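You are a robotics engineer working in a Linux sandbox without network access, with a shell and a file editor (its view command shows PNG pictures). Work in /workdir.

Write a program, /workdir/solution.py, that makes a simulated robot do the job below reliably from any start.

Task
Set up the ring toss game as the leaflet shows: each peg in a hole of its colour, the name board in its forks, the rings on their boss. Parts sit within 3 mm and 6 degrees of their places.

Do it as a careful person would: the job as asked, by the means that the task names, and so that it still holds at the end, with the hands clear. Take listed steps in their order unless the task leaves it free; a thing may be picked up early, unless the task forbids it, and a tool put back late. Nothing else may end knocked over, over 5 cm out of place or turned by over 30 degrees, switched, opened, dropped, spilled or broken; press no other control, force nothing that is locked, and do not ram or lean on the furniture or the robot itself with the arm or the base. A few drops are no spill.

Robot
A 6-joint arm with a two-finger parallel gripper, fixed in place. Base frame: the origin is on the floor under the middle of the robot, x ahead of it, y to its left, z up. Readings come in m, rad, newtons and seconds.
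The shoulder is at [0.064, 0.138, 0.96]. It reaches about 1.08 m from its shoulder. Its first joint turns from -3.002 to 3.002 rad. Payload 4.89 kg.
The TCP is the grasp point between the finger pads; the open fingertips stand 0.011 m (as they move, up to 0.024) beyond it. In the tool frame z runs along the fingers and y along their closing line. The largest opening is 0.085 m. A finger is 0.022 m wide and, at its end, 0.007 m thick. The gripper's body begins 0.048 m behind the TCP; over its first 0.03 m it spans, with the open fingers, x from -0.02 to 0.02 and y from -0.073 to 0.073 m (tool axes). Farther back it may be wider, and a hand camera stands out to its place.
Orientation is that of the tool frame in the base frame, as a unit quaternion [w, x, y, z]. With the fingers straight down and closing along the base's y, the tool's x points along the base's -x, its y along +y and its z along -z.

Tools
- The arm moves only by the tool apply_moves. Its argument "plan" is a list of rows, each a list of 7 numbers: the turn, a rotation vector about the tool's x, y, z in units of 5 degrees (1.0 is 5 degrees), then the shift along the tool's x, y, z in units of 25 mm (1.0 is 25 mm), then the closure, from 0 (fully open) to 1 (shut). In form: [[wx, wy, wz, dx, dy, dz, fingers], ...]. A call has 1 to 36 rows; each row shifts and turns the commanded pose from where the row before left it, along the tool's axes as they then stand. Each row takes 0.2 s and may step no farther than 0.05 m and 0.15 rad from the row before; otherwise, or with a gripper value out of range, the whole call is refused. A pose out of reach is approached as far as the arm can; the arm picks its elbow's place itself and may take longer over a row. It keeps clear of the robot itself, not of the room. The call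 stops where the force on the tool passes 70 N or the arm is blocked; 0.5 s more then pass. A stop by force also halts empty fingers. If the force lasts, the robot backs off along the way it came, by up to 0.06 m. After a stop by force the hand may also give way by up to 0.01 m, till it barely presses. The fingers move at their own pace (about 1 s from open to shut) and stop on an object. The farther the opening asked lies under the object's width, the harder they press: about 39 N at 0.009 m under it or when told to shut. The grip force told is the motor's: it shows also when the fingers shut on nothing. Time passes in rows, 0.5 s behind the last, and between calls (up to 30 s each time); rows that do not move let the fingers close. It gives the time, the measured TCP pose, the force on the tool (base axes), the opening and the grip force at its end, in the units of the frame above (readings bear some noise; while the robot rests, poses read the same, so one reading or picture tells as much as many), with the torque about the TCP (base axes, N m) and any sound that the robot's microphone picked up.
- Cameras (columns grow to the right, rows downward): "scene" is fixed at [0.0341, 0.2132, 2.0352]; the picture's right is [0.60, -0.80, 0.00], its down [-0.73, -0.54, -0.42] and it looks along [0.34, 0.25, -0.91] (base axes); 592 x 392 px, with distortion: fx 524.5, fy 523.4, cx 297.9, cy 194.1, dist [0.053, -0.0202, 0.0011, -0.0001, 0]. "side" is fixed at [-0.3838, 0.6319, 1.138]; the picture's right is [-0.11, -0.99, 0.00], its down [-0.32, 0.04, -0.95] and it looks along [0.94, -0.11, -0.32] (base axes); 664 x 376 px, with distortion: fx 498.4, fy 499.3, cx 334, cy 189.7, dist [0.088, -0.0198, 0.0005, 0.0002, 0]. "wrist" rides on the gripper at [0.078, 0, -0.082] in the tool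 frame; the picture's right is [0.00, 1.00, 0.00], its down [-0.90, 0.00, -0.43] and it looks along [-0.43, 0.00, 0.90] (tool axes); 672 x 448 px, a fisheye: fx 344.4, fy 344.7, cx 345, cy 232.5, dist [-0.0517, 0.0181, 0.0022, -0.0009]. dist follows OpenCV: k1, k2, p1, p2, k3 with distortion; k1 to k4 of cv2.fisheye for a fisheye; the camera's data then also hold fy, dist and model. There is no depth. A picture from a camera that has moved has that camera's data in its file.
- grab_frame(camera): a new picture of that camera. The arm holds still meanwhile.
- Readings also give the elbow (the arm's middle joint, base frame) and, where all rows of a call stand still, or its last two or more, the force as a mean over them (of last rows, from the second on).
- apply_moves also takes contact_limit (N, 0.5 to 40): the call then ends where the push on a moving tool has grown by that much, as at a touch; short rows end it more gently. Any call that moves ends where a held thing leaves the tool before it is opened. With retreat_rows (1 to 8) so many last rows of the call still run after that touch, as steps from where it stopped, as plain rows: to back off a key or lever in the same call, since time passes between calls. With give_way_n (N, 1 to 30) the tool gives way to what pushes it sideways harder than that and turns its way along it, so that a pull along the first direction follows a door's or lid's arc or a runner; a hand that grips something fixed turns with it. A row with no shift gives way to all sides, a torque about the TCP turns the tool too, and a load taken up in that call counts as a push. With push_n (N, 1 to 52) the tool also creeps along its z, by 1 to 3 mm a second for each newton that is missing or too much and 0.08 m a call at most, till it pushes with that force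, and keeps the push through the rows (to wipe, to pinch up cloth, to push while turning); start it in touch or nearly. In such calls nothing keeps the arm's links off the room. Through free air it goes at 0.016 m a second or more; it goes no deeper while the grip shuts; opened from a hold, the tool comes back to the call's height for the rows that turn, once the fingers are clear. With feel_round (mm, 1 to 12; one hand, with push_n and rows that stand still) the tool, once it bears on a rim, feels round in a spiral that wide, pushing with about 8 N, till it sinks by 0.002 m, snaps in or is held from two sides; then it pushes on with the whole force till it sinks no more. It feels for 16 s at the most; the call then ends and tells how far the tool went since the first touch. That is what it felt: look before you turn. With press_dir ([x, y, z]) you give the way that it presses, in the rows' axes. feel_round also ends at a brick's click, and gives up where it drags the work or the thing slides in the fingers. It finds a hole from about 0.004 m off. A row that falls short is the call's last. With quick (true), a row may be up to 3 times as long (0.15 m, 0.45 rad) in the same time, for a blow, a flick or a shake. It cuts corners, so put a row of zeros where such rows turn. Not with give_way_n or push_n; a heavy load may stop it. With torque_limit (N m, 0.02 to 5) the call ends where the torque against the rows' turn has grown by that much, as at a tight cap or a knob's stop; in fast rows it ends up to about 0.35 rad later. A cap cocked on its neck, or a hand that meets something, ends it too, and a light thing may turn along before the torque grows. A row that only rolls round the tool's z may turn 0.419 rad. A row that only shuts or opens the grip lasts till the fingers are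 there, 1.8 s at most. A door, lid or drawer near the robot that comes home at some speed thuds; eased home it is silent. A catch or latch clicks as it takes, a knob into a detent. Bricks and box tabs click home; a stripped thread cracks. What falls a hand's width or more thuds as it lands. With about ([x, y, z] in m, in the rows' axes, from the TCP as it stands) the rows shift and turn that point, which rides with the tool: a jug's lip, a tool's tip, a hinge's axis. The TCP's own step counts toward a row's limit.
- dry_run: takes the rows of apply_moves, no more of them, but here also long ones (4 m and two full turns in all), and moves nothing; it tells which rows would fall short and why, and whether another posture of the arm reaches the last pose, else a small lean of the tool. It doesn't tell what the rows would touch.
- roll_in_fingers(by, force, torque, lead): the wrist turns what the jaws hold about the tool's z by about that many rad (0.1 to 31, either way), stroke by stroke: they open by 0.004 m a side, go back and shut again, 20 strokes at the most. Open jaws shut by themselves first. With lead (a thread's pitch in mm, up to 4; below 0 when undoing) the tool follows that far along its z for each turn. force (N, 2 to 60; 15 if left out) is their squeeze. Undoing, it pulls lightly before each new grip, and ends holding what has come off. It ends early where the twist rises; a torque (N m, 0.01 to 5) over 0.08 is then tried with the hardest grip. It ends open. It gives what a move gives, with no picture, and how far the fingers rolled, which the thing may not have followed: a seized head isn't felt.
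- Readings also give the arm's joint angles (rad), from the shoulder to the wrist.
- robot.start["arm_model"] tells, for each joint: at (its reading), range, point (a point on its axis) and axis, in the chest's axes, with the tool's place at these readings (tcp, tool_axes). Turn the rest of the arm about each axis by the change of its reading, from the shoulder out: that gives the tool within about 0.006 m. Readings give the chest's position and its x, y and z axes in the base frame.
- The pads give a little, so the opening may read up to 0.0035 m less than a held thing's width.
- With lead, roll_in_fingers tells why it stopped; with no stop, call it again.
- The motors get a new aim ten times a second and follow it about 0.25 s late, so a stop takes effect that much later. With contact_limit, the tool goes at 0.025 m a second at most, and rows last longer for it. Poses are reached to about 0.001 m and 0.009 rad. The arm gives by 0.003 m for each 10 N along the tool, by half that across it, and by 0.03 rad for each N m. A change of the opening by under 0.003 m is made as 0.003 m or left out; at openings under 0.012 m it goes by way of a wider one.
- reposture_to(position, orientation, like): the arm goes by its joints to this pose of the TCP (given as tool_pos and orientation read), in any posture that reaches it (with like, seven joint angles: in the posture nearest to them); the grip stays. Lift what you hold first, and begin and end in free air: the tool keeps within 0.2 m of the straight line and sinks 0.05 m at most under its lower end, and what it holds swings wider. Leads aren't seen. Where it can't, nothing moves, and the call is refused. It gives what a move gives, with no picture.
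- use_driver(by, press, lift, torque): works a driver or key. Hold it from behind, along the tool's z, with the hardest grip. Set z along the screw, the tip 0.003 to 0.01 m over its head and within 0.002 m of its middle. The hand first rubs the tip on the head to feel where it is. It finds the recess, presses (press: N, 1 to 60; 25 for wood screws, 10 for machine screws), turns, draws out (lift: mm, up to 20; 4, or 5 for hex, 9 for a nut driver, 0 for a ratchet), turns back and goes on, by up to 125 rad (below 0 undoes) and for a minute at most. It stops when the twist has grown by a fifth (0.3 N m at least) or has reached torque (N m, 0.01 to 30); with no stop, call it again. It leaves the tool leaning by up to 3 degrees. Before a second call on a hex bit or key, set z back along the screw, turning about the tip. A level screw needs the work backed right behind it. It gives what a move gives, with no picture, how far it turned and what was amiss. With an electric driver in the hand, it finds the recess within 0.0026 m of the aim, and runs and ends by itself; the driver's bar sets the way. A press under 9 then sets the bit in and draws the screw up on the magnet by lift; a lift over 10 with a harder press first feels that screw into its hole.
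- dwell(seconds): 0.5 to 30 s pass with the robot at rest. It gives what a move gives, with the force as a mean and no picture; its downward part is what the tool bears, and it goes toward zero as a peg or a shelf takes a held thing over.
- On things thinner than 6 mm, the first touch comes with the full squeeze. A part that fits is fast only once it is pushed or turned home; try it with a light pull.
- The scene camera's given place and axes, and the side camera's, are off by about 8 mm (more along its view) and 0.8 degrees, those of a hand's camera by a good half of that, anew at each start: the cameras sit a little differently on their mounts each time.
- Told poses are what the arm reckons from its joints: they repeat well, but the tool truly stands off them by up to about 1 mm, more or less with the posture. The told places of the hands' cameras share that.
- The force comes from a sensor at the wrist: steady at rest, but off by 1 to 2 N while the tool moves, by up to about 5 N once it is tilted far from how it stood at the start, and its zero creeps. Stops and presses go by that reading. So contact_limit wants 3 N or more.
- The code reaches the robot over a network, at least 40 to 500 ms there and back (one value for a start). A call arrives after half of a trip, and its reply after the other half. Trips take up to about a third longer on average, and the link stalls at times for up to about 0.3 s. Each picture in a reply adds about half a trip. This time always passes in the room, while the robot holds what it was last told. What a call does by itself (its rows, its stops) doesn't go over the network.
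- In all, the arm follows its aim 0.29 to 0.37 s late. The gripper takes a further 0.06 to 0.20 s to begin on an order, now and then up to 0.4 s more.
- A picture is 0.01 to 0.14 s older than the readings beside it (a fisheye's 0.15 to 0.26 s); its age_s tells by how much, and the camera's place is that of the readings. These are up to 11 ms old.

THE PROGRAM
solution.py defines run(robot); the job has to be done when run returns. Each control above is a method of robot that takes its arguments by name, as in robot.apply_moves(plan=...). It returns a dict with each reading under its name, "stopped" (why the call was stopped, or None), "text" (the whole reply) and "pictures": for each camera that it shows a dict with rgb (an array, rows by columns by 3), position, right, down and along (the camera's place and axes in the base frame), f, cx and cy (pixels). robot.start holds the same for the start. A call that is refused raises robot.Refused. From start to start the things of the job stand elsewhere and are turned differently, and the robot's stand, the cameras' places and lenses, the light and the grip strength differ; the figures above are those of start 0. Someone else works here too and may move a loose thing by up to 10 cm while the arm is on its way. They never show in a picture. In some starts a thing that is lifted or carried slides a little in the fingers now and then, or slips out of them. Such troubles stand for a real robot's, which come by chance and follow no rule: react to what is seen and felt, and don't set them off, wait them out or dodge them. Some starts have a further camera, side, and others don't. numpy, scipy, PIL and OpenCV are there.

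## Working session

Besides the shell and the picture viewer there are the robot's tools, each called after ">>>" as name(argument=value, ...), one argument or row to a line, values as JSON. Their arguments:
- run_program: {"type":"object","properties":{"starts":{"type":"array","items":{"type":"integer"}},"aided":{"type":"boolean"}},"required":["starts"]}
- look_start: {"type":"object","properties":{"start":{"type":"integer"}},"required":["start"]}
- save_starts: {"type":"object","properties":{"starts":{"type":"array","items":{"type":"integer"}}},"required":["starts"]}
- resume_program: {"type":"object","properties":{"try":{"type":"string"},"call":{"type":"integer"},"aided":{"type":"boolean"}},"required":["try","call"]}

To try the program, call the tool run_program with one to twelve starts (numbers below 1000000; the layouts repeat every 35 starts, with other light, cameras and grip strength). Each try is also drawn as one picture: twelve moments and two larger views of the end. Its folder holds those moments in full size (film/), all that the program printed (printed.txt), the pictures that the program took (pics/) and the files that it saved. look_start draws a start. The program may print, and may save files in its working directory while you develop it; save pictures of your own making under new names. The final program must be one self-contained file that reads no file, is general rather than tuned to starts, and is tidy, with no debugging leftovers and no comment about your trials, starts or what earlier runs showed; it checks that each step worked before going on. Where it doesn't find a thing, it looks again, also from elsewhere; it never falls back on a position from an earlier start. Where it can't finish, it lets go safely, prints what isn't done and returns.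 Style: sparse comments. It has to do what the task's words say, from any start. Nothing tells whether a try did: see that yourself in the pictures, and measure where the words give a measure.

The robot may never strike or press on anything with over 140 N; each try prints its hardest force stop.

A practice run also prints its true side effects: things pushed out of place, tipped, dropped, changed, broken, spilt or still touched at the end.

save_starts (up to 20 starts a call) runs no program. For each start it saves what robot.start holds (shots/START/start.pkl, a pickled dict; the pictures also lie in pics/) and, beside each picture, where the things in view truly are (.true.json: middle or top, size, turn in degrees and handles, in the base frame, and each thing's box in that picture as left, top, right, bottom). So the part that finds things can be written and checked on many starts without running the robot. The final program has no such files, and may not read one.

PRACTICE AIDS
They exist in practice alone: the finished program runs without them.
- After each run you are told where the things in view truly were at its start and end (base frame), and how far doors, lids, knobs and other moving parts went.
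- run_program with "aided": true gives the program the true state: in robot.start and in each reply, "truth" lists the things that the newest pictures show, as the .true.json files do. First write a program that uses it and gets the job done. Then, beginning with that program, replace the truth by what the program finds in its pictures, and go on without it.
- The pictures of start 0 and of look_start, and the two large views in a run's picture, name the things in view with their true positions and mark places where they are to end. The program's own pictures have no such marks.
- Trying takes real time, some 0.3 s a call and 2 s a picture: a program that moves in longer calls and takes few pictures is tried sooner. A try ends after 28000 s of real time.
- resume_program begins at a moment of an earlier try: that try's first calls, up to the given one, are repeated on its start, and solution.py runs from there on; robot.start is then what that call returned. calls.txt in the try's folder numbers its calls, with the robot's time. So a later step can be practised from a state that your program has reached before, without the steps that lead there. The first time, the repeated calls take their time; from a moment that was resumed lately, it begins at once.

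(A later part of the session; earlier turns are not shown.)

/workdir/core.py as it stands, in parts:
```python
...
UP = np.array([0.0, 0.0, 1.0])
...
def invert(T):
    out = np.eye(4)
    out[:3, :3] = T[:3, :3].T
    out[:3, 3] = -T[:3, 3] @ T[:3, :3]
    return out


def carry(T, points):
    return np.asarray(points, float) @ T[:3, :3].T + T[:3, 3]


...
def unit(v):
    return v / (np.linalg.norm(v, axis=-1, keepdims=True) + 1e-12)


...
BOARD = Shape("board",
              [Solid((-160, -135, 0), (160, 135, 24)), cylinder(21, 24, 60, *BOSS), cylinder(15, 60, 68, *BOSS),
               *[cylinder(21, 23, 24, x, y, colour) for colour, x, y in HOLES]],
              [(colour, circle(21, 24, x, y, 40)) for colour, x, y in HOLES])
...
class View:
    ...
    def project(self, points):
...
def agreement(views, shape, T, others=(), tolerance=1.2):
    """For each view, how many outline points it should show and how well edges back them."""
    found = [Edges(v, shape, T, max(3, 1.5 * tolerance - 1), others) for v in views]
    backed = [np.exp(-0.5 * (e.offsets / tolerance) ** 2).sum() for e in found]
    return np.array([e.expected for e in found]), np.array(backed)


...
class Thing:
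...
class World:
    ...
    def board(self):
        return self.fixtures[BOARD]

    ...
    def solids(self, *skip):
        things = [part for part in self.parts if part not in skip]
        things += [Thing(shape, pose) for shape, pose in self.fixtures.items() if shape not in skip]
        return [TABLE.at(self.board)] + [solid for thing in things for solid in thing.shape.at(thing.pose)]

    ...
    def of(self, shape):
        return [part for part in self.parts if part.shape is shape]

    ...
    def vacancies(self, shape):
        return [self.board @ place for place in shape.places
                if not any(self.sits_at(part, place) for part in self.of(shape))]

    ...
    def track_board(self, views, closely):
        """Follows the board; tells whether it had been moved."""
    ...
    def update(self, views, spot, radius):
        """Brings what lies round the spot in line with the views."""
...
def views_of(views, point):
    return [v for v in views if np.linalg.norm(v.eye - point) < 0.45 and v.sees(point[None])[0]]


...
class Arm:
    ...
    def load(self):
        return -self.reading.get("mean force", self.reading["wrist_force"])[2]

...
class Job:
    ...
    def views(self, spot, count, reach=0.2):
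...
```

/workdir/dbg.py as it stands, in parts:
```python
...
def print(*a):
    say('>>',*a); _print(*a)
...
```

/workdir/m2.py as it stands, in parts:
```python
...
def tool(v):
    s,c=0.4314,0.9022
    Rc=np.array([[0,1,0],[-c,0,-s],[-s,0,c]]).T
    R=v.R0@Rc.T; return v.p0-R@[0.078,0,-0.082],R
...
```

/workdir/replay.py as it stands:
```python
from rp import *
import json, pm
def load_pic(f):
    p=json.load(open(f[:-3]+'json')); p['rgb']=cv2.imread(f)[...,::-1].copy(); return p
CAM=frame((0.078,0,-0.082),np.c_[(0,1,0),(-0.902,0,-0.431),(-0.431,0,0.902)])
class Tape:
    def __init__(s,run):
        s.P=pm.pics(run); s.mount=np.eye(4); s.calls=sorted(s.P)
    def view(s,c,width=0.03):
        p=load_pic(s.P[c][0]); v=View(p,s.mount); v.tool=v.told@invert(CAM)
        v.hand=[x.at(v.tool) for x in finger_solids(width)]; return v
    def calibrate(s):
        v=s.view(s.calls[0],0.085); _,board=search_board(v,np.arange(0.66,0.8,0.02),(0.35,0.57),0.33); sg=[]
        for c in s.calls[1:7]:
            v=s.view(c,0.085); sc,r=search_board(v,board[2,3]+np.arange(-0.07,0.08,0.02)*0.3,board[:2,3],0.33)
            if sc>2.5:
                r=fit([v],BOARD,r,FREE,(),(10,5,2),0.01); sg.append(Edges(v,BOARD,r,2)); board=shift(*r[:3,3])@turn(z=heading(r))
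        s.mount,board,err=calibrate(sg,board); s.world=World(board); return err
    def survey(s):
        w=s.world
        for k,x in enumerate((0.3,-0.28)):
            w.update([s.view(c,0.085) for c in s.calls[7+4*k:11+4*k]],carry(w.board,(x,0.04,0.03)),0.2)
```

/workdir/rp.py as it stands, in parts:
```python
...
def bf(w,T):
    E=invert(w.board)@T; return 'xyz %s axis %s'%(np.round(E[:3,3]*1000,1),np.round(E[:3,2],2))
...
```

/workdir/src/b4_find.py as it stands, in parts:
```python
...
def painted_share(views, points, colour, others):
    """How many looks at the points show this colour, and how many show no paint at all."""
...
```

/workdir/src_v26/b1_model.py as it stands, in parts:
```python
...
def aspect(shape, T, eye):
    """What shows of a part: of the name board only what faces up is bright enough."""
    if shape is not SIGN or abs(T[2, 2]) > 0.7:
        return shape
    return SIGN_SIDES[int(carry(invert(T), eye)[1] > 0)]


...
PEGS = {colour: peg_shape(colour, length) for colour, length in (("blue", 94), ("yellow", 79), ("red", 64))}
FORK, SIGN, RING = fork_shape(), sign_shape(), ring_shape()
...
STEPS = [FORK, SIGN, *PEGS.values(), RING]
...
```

View /workdir/v/a.png

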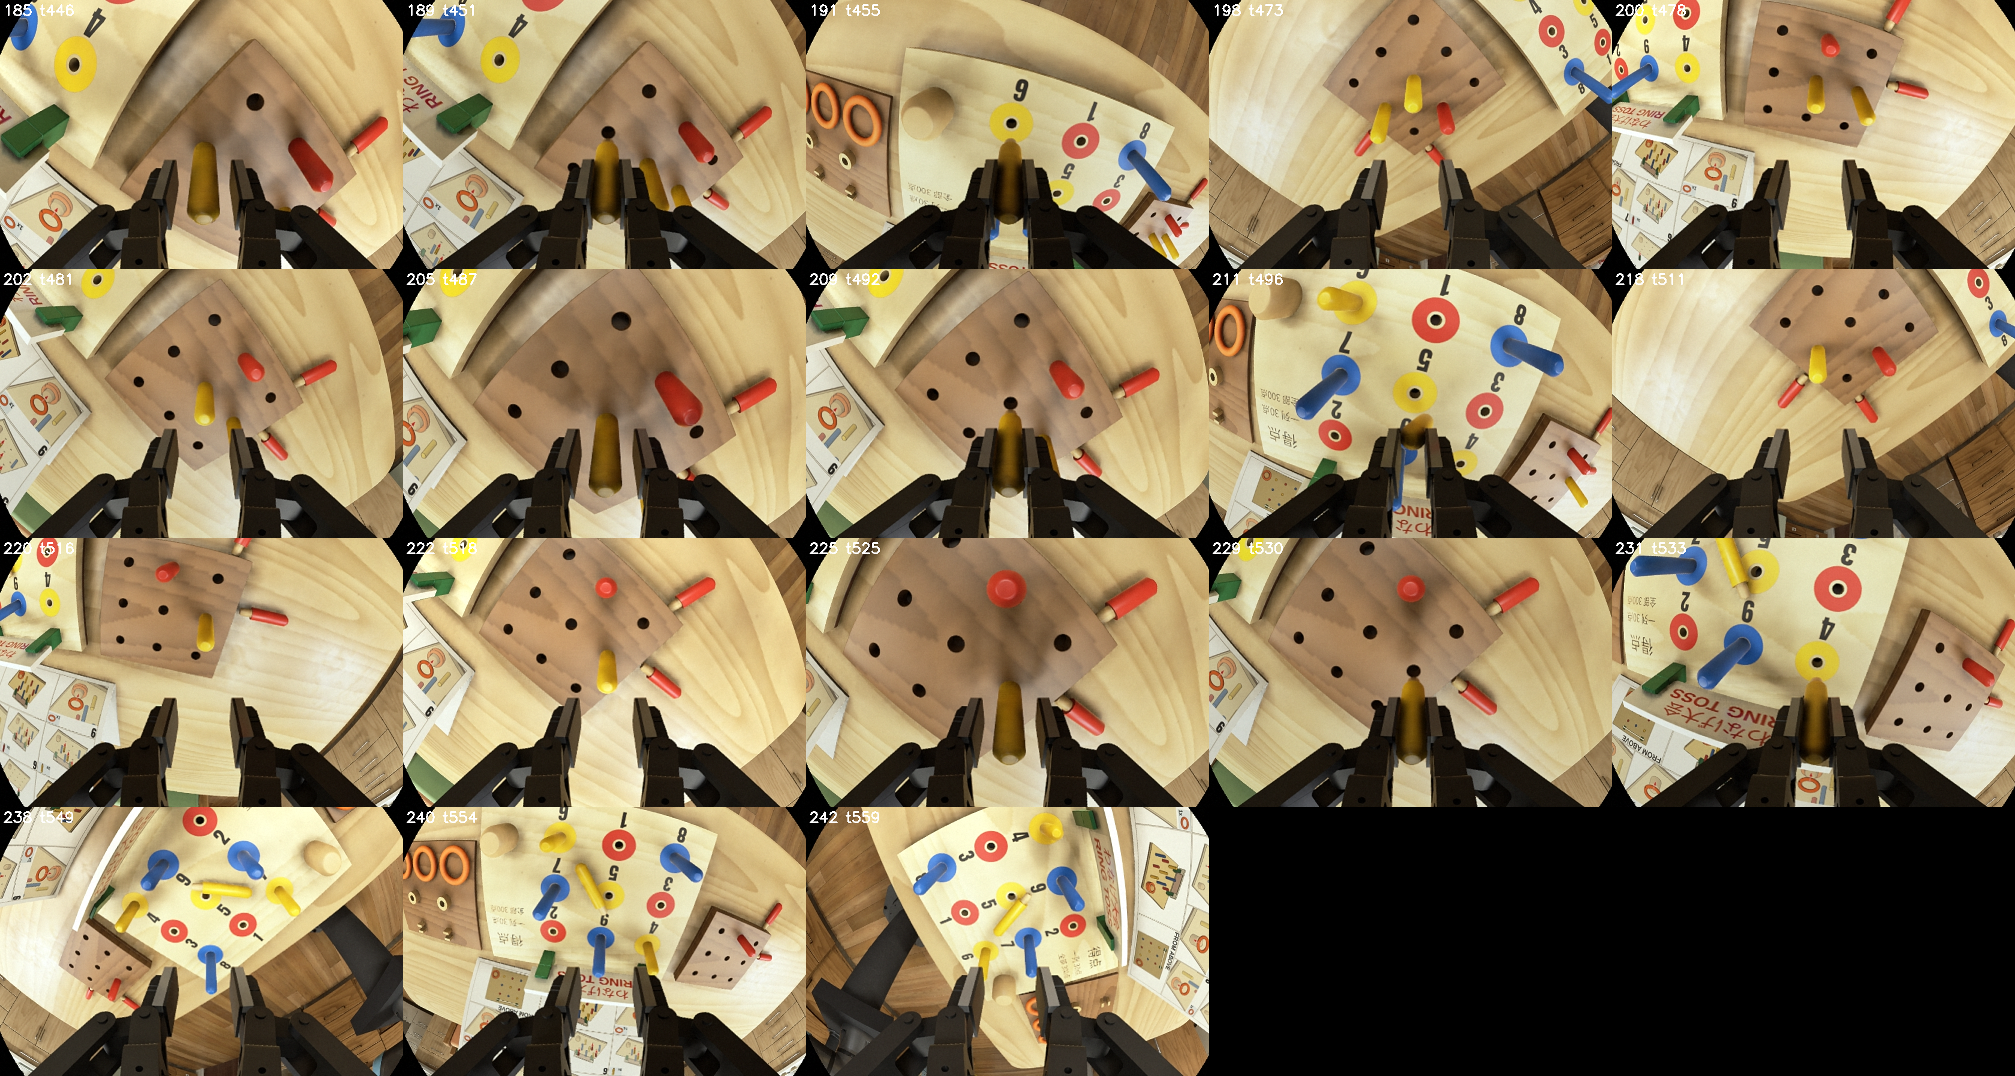

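```bash
cd /workdir && export OMP_NUM_THREADS=1 && sh build.sh >/dev/null; sh final.sh; cat build.sh final.sh; cat > t72.py <<'E'
from replay import *
t=Tape('037_start1040'); t.calibrate(); t.survey(); w=t.world
Y=PEGS['yellow']
loose=[p for p in w.parts if p.shape in (RING,PEGS['red'])]
for calls,shapes in (((238,240,242),[FORK,SIGN,PEGS['blue'],Y]),((351,353,355),STEPS[:-1]),((420,422,424),STEPS)):
    w.parts=[Thing(s,w.board@P) for s in shapes for P in s.places]+[p for p in loose if p.shape not in shapes]
    vs=[t.view(c,0.03) for c in calls]
    for part in w.of(Y):
        near=views_of(vs,part.middle); core_=aspect(part.shape,part.pose,part.middle+UP).core
        print(' ',bf(w,part.pose),len(near),painted_share(near,carry(part.pose,core_),'yellow',w.solids(part)),[np.round(x,1) for x in agreement(vs,Y,part.pose,w.solids(part))])
    w.update(vs,carry(w.board,np.mean(shapes[-1].places,0)[:3,3]+0.03*UP),0.14)
    print(calls,[bf(w,p.pose) for p in w.of(Y)],len(w.vacancies(Y)))
E
python t72.py; sed -n '/^def painted_share/,/^def guesses/p' src/b4_find.py | head -60; sed -n '/^def in_hand/,$p' src/b4_find.py; sed -n 1,60p src/b1_model.py
```

```text
cat src/a_geom.py src/b*.py src/c*.py src/d*.py src/e*.py > core.py; cat core.py dbg.py > solution.py
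sh build.sh; grep -v '^ *say(\|^ *DEBUG\.' core.py > final.py; cp final.py solution.py
  xyz [-110.   62.   10.] axis [0. 0. 1.] 3 (np.float64(5.0), np.float64(0.0)) [array([24, 14,  2]), array([23.4, 13.9,  1.9])]
  xyz [-35. -10.  10.] axis [0. 0. 1.] 3 (np.float32(1.0), np.float32(2.0)) [array([18, 18, 18]), array([0. , 0. , 3.2])]
  xyz [ 40. -82.  10.] axis [0. 0. 1.] 2 (np.float64(2.0), np.float64(0.0)) [array([22, 12,  8]), array([19.8,  9.5,  7.9])]
(238, 240, 242) ['xyz [-110.   62.   10.] axis [0. 0. 1.]', 'xyz [-35. -10.  10.] axis [0. 0. 1.]', 'xyz [ 40. -82.  10.] axis [0. 0. 1.]'] 0
  xyz [-110.   62.   10.] axis [0. 0. 1.] 3 (np.float32(5.0), np.float32(0.0)) [array([20, 26, 16]), array([18.6, 22.6, 13.8])]
  xyz [-35. -10.  10.] axis [0. 0. 1.] 3 (np.float32(0.0), np.float32(3.0)) [array([18, 18, 18]), array([0. , 0. , 0.3])]
  xyz [ 40. -82.  10.] axis [0. 0. 1.] 3 (np.float64(6.0), np.float64(0.0)) [array([25,  0, 26]), array([21.,  0., 23.])]
(351, 353, 355) ['xyz [-110.   62.   10.] axis [0. 0. 1.]', 'xyz [-35. -10.  10.] axis [0. 0. 1.]', 'xyz [ 40. -82.  10.] axis [0. 0. 1.]'] 0
  xyz [-110.   62.   10.] axis [0. 0. 1.] 1 (np.float32(2.0), np.float32(0.0)) [array([21,  0,  0]), array([19.5,  0. ,  0. ])]
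  xyz [-35. -10.  10.] axis [0. 0. 1.] 1 (np.float32(0.0), np.float32(2.0)) [array([27,  0,  0]), array([0., 0., 0.])]
  xyz [ 40. -82.  10.] axis [0. 0. 1.] 3 (np.float64(6.0), np.float64(0.0)) [array([29, 20,  0]), array([18. , 14.3,  0. ])]
(420, 422, 424) ['xyz [-110.   62.   10.] axis [0. 0. 1.]', 'xyz [-35. -10.  10.] axis [0. 0. 1.]', 'xyz [ 40. -82.  10.] axis [0. 0. 1.]'] 0
def painted_share(views, points, colour, others):
    """How many looks at the points show this colour, and how many show no paint at all."""
    yes = no = 0.0
    for view in views:
        pixels = view.project(points[view.sees(points, others, colour)])
        values = view.sample(view.map("patch", colour), pixels)
        yes, no = yes + values.sum(), no + ((1 - values) * (view.sample(view.map("painted"), pixels) < 0.5)).sum()
    return yes, no


def backed_by(views, shape, T, others):
    expected, backed = agreement(views, shape, T, others)
    yes, no = painted_share(views, carry(T, aspect(shape, T, T[:3, 3] + UP).core), shape.colour, others)
    showing = (backed > np.maximum(0.35 * expected, 8)).sum()
    return backed.sum() > 0.5 * expected.sum() and showing >= min(2, len(views)) and yes >= 1.5 * no


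def silhouette(view, pieces):
    mask = np.zeros(view.rgb.shape[:2], np.uint8)
    for vertices in pieces:
        cv2.fillConvexPoly(mask, cv2.convexHull(np.rint(view.project(vertices)).astype(np.int32)), 1)
    return mask


def in_hand(view, shape, tool, held, others):
    """The part's pose in the tool frame, after it may have slid down or swung between the pads."""
    alike = [s.corners() for s in others if s.colour == shape.colour and view.sees(s.centre[None, :3, 3])[0]]
    patch, lit = view.map("patch", shape.colour), ramp(view.map("hsv")[..., 2], 0.15, 0.3)
    votes = (patch * (1 - silhouette(view, alike)) - (1 - patch) * lit) * (shape is not SIGN)
    view = view.seen_from(tool)
    aside = shift(y=np.clip((fit([view], shape, held, (1,), (), (5, 3)) - held)[1, 3], -MM, MM))

    def measure(T):
        mask = silhouette(view, [carry(aside @ T, vertices) for _, vertices in shape.pieces])
        (expected,), (backed,) = agreement([view], shape, aside @ T, (), 1.5)
        return np.array([(mask * votes).sum(), backed - 0.35 * expected]), np.array([mask.sum(), expected])

    def rate(T):
        return (measure(T)[0] / scale).sum()

    scale = measure(held)[1] + 1
    down = unit(-tool[2, :3] * (1, 0, 1) + (0, 0, 0.01))
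    slid = max((shift(*down * s * MM) @ held for s in np.arange(-6, 44, 1.5)), key=rate)
    if rate(slid) < rate(held) + 0.17:
        slid = held
    pivot = shift(z=finger_reach(2 * shape.girth) - 12 * MM)
    swings = (pivot @ turn(y=a) @ invert(pivot) @ T for T in (slid, held) for a in np.arange(-0.9, 0.92, 0.04))
    swung = max(swings, key=rate)
    outlined = quality([view], shape, aside @ swung, (), 1.5) > 0.17
    return swung if outlined and rate(swung) > rate(slid) + 0.25 else slid


def in_hand(view, shape, tool, held, others):
    """The part's pose in the tool frame, after it may have slid down or swung between the pads."""
    alike = [s.corners() for s in others if s.colour == shape.colour and view.sees(s.centre[None, :3, 3])[0]]
    patch, lit = view.map("patch", shape.colour), ramp(view.map("hsv")[..., 2], 0.15, 0.3)
    votes = (patch * (1 - silhouette(view, alike)) - (1 - patch) * lit) * (shape is not SIGN)
    view = view.seen_from(tool)
    aside = shift(y=np.clip((fit([view], shape, held, (1,), (), (5, 3)) - held)[1, 3], -MM, MM))

    def measure(T):
        mask = silhouette(view, [carry(aside @ T, vertices) for _, vertices in shape.pieces])
        (expected,), (backed,) = agreement([view], shape, aside @ T, (), 1.5)
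        return np.array([(mask * votes).sum(), backed - 0.35 * expected]), np.array([mask.sum(), expected])

    def rate(T):
        return (measure(T)[0] / scale).sum()

    scale = measure(held)[1] + 1
    down = unit(-tool[2, :3] * (1, 0, 1) + (0, 0, 0.01))
    slid = max((shift(*down * s * MM) @ held for s in np.arange(-6, 44, 1.5)), key=rate)
    if rate(slid) < rate(held) + 0.17:
        slid = held
    pivot = shift(z=finger_reach(2 * shape.girth) - 12 * MM)
    swings = (pivot @ turn(y=a) @ invert(pivot) @ T for T in (slid, held) for a in np.arange(-0.9, 0.92, 0.04))
    swung = max(swings, key=rate)
    outlined = quality([view], shape, aside @ swung, (), 1.5) > 0.17
    return swung if outlined and rate(swung) > rate(slid) + 0.25 else slid


# ---------------------------------------------------------------- the game's parts (mm)

TENON = 14 * MM
BOARD_TOP = 24 * MM
HOLES = [(("yellow", "blue", "red")[(col - row) % 3], -110 + 75 * col, 62 - 72 * row)
         for row in range(3) for col in range(3)]
BOSS = (118, -80)
SLOT_FLOOR = 50


def circle(radius, z=0.0, x=0.0, y=0.0, count=24):
    a = np.arange(count) * 2 * np.pi / count
    return np.c_[x + radius * np.cos(a), y + radius * np.sin(a), np.full(count, z)] * MM


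def cylinder(radius, low, high, x=0, y=0, colour=None):
    return Solid((x - radius, y - radius, low), (x + radius, y + radius, high), True, colour)


def poses(points):
    return [shift(*np.array(point) * MM) for point in points]


class Shape:
    """A kind of thing: solids for collisions, coloured convex pieces for its outline, and for a part
    points along its core, half its thickness and its places on the board."""

    def __init__(self, name, solids, pieces, core=(), girth=0.0, places=(), length=0.0):
        self.name, self.solids, self.pieces = name, solids, pieces
        self.colour = pieces[0][0]
        self.core, self.girth, self.length = np.array(core, float) * MM, girth * MM, length * MM
        self.places = poses(places)
        self.skin = np.vstack([s.surface(4 * MM if len(core) else 0.05) for s in solids])

    def at(self, T):
        return [s.at(T) for s in self.solids]


def peg_shape(colour, length):
    profile = ((7.2, 14.4), (7.8, 15.4), (7.8, length - 5.5), (6.2, length - 2.3), (4.2, length - 0.3))
    body = np.vstack([circle(*ring) for ring in profile])
    core = [(0, 0, z) for z in ((14 + length) / 2, *np.linspace(20, length - 7, 4))]
    return Shape(colour + " peg", [cylinder(8, 14, length, colour=colour), cylinder(5, 0, 14)], [(colour, body)],
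                 core, 8, [(x, y, 10) for c, x, y in HOLES if c == colour], length)


def fork_shape():
    stem = Solid((-10, -11, 14), (10, 11, SLOT_FLOOR))
    prongs = [Solid((-10, y, SLOT_FLOOR - 1), (10, y + 6.5, 75)) for y in (-11, 4.5)]
    return Shape("fork", [Solid((-10, -11, 14), (10, 11, 75), colour="green"), cylinder(5, 0, 14)],
                 [("green", s.corners()) for s in [stem, *prongs]],
                 [(0, 0, z) for z in (40, 21, 30, 50, 58)], 10, [(-115, 112, 10), (45, 112, 10)], 75)


def sign_shape():
    solids = [Solid((-100, -4, 12), (100, 4, 60)), Solid((-69, -4, 0), (69, 4, 13))]
    shape = Shape("name board", solids, [("white", solids[0].corners()[1::2])],
                  [(x, 0, 60) for x in (0, -90, -45, 45, 90)], 4, [(-35, 112, 48)])
    shape.face = solids[0]
    return shape
```

```bash
cd /workdir && export OMP_NUM_THREADS=1 && cat > t73.py <<'E'
from replay import *
import glob,os
rows=[]
for run in sorted(os.path.basename(d) for d in glob.glob('runs/'+sys.argv[1])):
    t=Tape(run); t.calibrate(); w=t.world; row=[]
    for c in t.calls[15:]:
        f=t.P[c][0]; v=t.view(c); p=carry(invert(w.board),v.tool[:3,3])
        if (np.abs(p[:2])<BOARD.solids[0].half[:2]+0.005).all() and p[2]<0.175 and np.linalg.norm(v.eye-carry(w.board,(p[0],p[1],0.03)))<0.225:
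            im=cv2.imread(f)[130:400,270:420]; im=cv2.resize(im,(80,144),interpolation=cv2.INTER_AREA); cv2.putText(im,str(c),(2,12),0,0.45,(255,0,255),1); row.append(im)
    lab=np.zeros((144,44,3),np.uint8); cv2.putText(lab,run[-4:],(2,70),0,0.45,(255,255,255),1)
    rows.append(np.hstack([lab]+row)); print(run,len(row))
W=max(r.shape[1] for r in rows)
cv2.imwrite('v/b.png',np.vstack([np.pad(r,((0,0),(0,W-r.shape[1]),(0,0))) for r in rows]))
E
python t73.py '042_*'
```

```text
042_start1047 19
042_start1048 18
042_start1050 18
042_start1051 19
042_start1052 19
042_start1053 19
042_start1054 19
042_start1055 18
042_start1056 18
042_start1057 18
042_start1080 17
042_start1081 23
```

View /workdir/v/b.png

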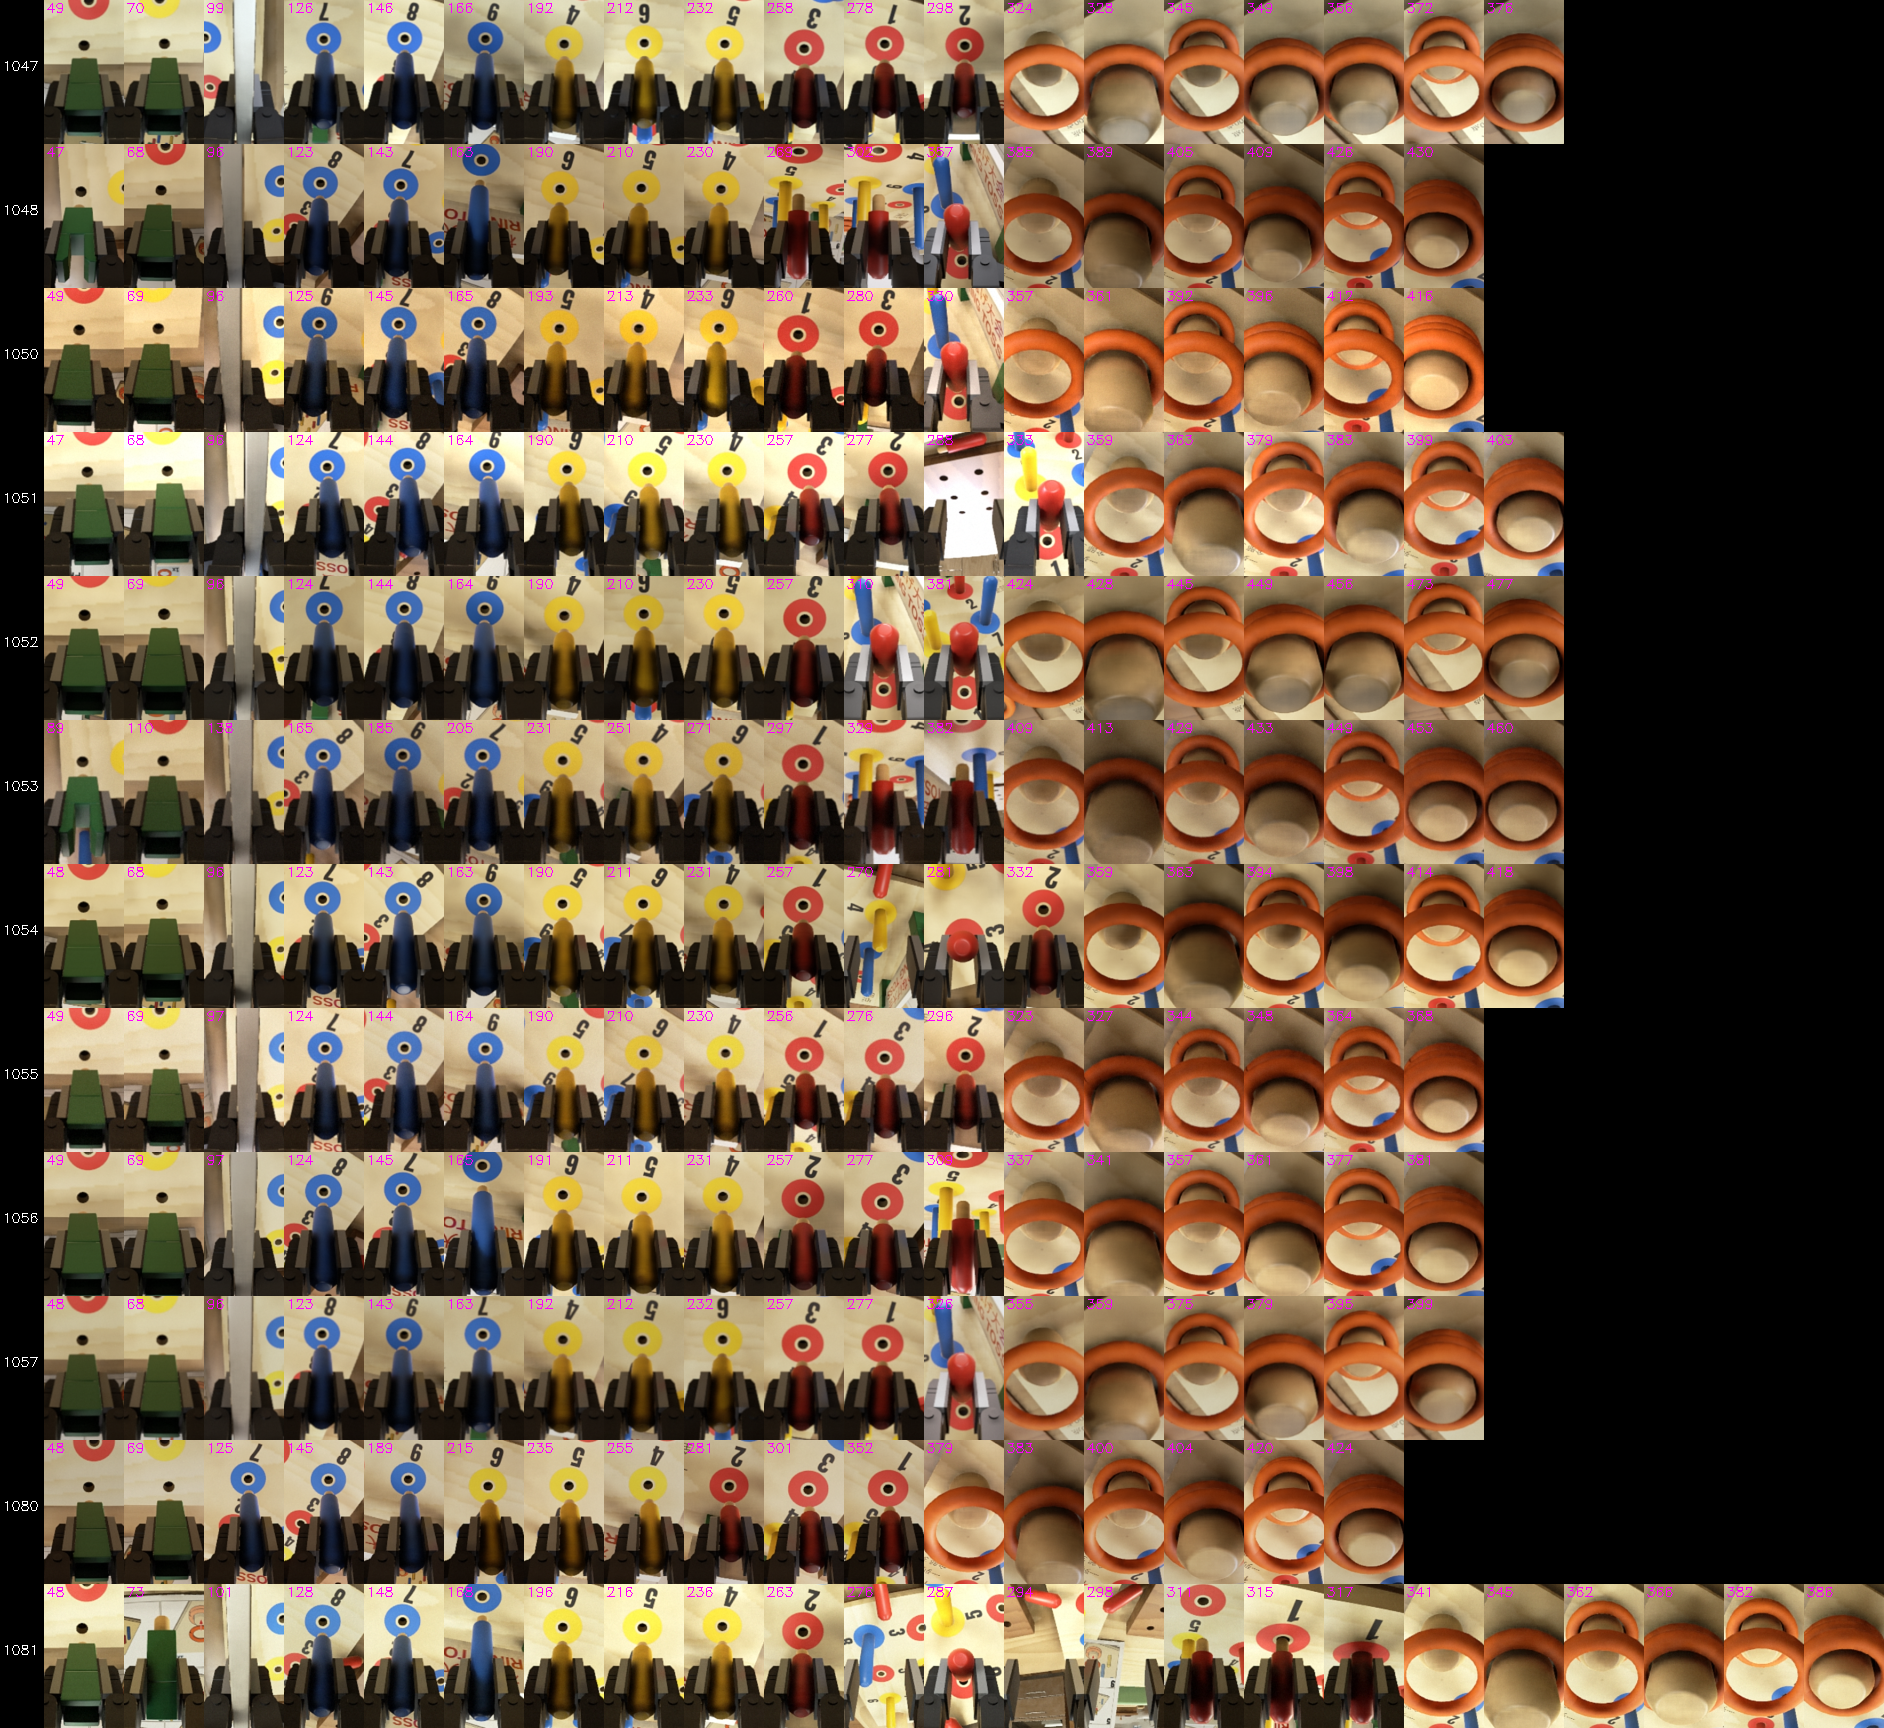

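```bash
cd /workdir && export OMP_NUM_THREADS=1 && cat > t74.py <<'E'
from replay import *
import glob,os,pickle
out=[]
for run in sorted(os.path.basename(d) for p in sys.argv[2:] for d in glob.glob('runs/'+p)):
    t=Tape(run); t.calibrate(); w=t.world
    calls=t.calls[15:]; views={c:t.view(c,0.03) for c in calls}
    def aimed(v,spot):
        return np.linalg.norm(v.project(spot[None])[0]-(345,232))<170 and 0.15<np.linalg.norm(v.eye-spot)<0.36
    groups=[[calls[0]]]
    for a,b in zip(calls,calls[1:]):
        if b-a<=3: groups[-1].append(b)
        else: groups.append([b])
    k=0
    for g in groups:
        if k>=6: break
        spot=carry(w.board,np.mean(STEPS[k].places,0)[:3,3]+0.03*UP)
        # the optical axes of a step's check all pass by its spot
        def miss(v):
            d=unit(spot-v.eye); return v.project(spot[None])[0]
        vs=[views[c] for c in g[:3]]
        if len(vs)<3: continue
        w.parts=[]; w.track_board(vs,True)
        spot=carry(w.board,np.mean(STEPS[k].places,0)[:3,3]+0.03*UP)
        px=np.array([miss(v) for v in vs])
        if np.ptp(px,axis=0).max()>25 or np.linalg.norm(px.mean(0)-(345,200))>90: continue
        placed=[Thing(s,w.board@P) for s in STEPS[:k+1] for P in s.places]
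        for j,s in enumerate(STEPS):
            for i,P in enumerate(s.places):
                w.parts=placed
                part=next((p for p in placed if p.shape is s and np.allclose(p.pose,w.board@P)),Thing(s,w.board@P))
                if np.linalg.norm((part.middle-spot)[:2])>0.14: continue
                e,b=agreement(vs,s,part.pose,w.solids(part))
                out.append((run,g[0],k,s.name,i,j<=k,e.sum(),b.sum()))
        k+=1
    print(run,k,end='; ',flush=True)
pickle.dump(out,open(sys.argv[1],'wb'))
E
(python t74.py s1.pkl '042_*' '037_*' '025_start100[0-5]' &  python t74.py s2.pkl '028_*' '026_*' '025_start100[6-9]' '025_start101*'; wait); echo; cat > t75.py <<'E'
import pickle,numpy as np
O=pickle.load(open('s1.pkl','rb'))+pickle.load(open('s2.pkl','rb'))
for name in dict.fromkeys(o[3] for o in O):
    for there in (True,False):
        R=[o for o in O if o[3]==name and o[5]==there]
        if not R: continue
        e=np.array([o[6] for o in R]); q=np.array([o[7]/(o[6]+10) for o in R])
        print(name,there,len(R),'expected pct',np.percentile(e,[0,5,50]).round(),'q(e>25) pct',np.percentile(q[e>25],[0,1,5,50,95,99,100]).round(2))
for o in O:
    if o[5] and o[6]>20 and o[7]/(o[6]+10)<0.3 and o[3]!='ring': print(o)
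E
python t75.py
```

```text
025_start1006 6; 025_start1000 6; 025_start1007 6; 025_start1001 6; 025_start1008 6; 025_start1002 6; 025_start1009 6; 025_start1003 6; 025_start1010 6; 025_start1004 6; 025_start1005 6; 025_start1011 6; 026_start1012 6; 037_start1036 6; 037_start1037 6; 026_start1013 6; 037_start1038 6; 
Still running in the background as job /tmp/bash_jobs.1000/b5fba8448d4d (pid 12518).
```

```bash
cd /tmp/bash_jobs.1000/b5fba8448d4d; cat stdout; tail -12 stderr; free -m
```

```text
025_start1006 6; 025_start1000 6; 025_start1007 6; 025_start1001 6; 025_start1008 6; 025_start1002 6; 025_start1009 6; 025_start1003 6; 025_start1010 6; 025_start1004 6; 025_start1005 6; 025_start1011 6; 026_start1012 6; 037_start1036 6; 037_start1037 6; 026_start1013 6; 037_start1038 6; 037_start1039 6; 037_start1040 6; 037_start1041 6; 037_start1042 6; 037_start1043 6; 037_start1044 6; 037_start1045 6; 037_start1046 6; 037_start1049 6; 042_start1047 6; 042_start1048 6; 042_start1050 6; 042_start1051 6; 042_start1052 6; 042_start1053 6; 042_start1054 6; 042_start1055 6; 042_start1056 6; 042_start1057 6; 042_start1080 6; 042_start1081 6; 
bash: line 499: 12523 Killed                     python t74.py s2.pkl '028_*' '026_*' '025_start100[6-9]' '025_start101*'
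Traceback (most recent call last):
  File "/workdir/t75.py", line 2, in <module>
    O=pickle.load(open('s1.pkl','rb'))+pickle.load(open('s2.pkl','rb'))
                                                   ~~~~^^^^^^^^^^^^^^^
FileNotFoundError: [Errno 2] No such file or directory: 's2.pkl'
               total        used        free      shared  buff/cache   available
Mem:            3984         362        2399          13        1461        3622
Swap:              0           0           0
```

```bash
cd /workdir && export OMP_NUM_THREADS=1 && sed -i 's/; views={c:t.view(c,0.03) for c in calls}//; s/vs=\[views\[c\] for c in g\[:3\]\]/vs=[t.view(c,0.03) for c in g[:3]] if len(g)>2 else []/' t74.py && (timeout 550 python t74.py s2.pkl '028_*' '025_start100[6-9]' & timeout 550 python t74.py s3.pkl '026_*' '025_start101*'; wait); echo; sed -i "s/^O=.*/O=sum((pickle.load(open('s%d.pkl'%i,'rb')) for i in (1,2,3)),[])/" t75.py; python t75.py
```

```text
025_start1006 6; 025_start1010 6; 025_start1007 6; 025_start1011 6; 025_start1008 6; 026_start1012 6; 025_start1009 6; 026_start1013 6; 028_start1024 6; 028_start1025 6; 026_start1014 3; 028_start1026 6; 026_start1015 6; 028_start1027 6; 026_start1016 6; 028_start1028 6; 026_start1017 6; 028_start1029 6; 026_start1018 6; 028_start1030 6; 026_start1019 6; 028_start1031 6; 026_start1020 6; 028_start1032 6; 028_start1033 6; 026_start1021 6; 028_start1034 6; 026_start1022 6; 028_start1035 6; 026_start1023 6; 
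fork True 240 expected pct [ 96. 102. 160.] q(e>25) pct [0.27 0.31 0.44 0.6  0.71 0.74 0.75]
name board True 238 expected pct [  0. 148. 347.] q(e>25) pct [0.12 0.2  0.55 0.85 0.94 0.95 0.95]
name board False 60 expected pct [283. 315. 458.] q(e>25) pct [0.   0.   0.   0.04 0.09 0.1  0.11]
blue peg True 593 expected pct [48. 58. 81.] q(e>25) pct [0.   0.62 0.68 0.78 0.85 0.87 0.88]
blue peg False 120 expected pct [58. 59. 77.] q(e>25) pct [0.   0.   0.   0.   0.   0.   0.82]
yellow peg True 413 expected pct [31. 36. 49.] q(e>25) pct [0.   0.   0.62 0.73 0.79 0.81 0.81]
yellow peg False 420 expected pct [32. 37. 51.] q(e>25) pct [0.   0.   0.   0.   0.   0.52 0.73]
red peg True 177 expected pct [16. 26. 32.] q(e>25) pct [0.   0.   0.54 0.65 0.73 0.76 0.77]
red peg False 477 expected pct [20. 27. 32.] q(e>25) pct [0.   0.   0.   0.   0.   0.01 0.66]
ring True 177 expected pct [ 0.  0. 49.] q(e>25) pct [0.32 0.37 0.43 0.72 0.86 0.88 0.89]
('037_start1040', 238, 3, 'yellow peg', 1, True, np.int64(54), np.float64(3.1206742276606514))
('037_start1040', 351, 4, 'yellow peg', 1, True, np.int64(54), np.float64(0.12412471138759819))
('037_start1045', 170, 2, 'blue peg', 1, True, np.int64(83), np.float64(0.0))
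('037_start1045', 223, 3, 'blue peg', 1, True, np.int64(82), np.float64(0.9984328128693486))
('037_start1045', 223, 3, 'yellow peg', 0, True, np.int64(43), np.float64(0.0))
('037_start1045', 223, 3, 'yellow peg', 1, True, np.int64(55), np.float64(0.0))
('037_start1045', 223, 3, 'yellow peg', 2, True, np.int64(39), np.float64(0.0))
('037_start1045', 305, 4, 'blue peg', 1, True, np.int64(82), np.float64(0.04039592712736603))
('037_start1045', 305, 4, 'yellow peg', 0, True, np.int64(43), np.float64(0.0))
('037_start1045', 305, 4, 'yellow peg', 1, True, np.int64(55), np.float64(0.0))
('037_start1045', 305, 4, 'yellow peg', 2, True, np.int64(40), np.float64(0.0))
('037_start1045', 305, 4, 'red peg', 0, True, np.int64(35), np.float64(0.0))
('037_start1045', 305, 4, 'red peg', 1, True, np.int64(32), np.float64(0.0))
('037_start1045', 305, 4, 'red peg', 2, True, np.int64(32), np.float64(0.0))
('037_start1046', 367, 4, 'red peg', 1, True, np.int64(32), np.float64(0.0))
('042_start1053', 389, 4, 'name board', 0, True, np.int64(258), np.float64(33.064589608179))
('028_start1027', 102, 1, 'fork', 0, True, np.int64(122), np.float64(35.689001047079756))
('025_start1011', 317, 4, 'name board', 0, True, np.int64(142), np.float64(40.62152084102891))
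('026_start1014', 82, 0, 'fork', 0, True, np.int64(244), np.float64(73.52451519864152))
('026_start1014', 819, 1, 'fork', 0, True, np.int64(125), np.float64(40.020845060430915))
('026_start1014', 819, 1, 'name board', 0, True, np.int64(353), np.float64(53.878259317742256))
('026_start1014', 1181, 2, 'name board', 0, True, np.int64(352), np.float64(58.083359874980694))
```

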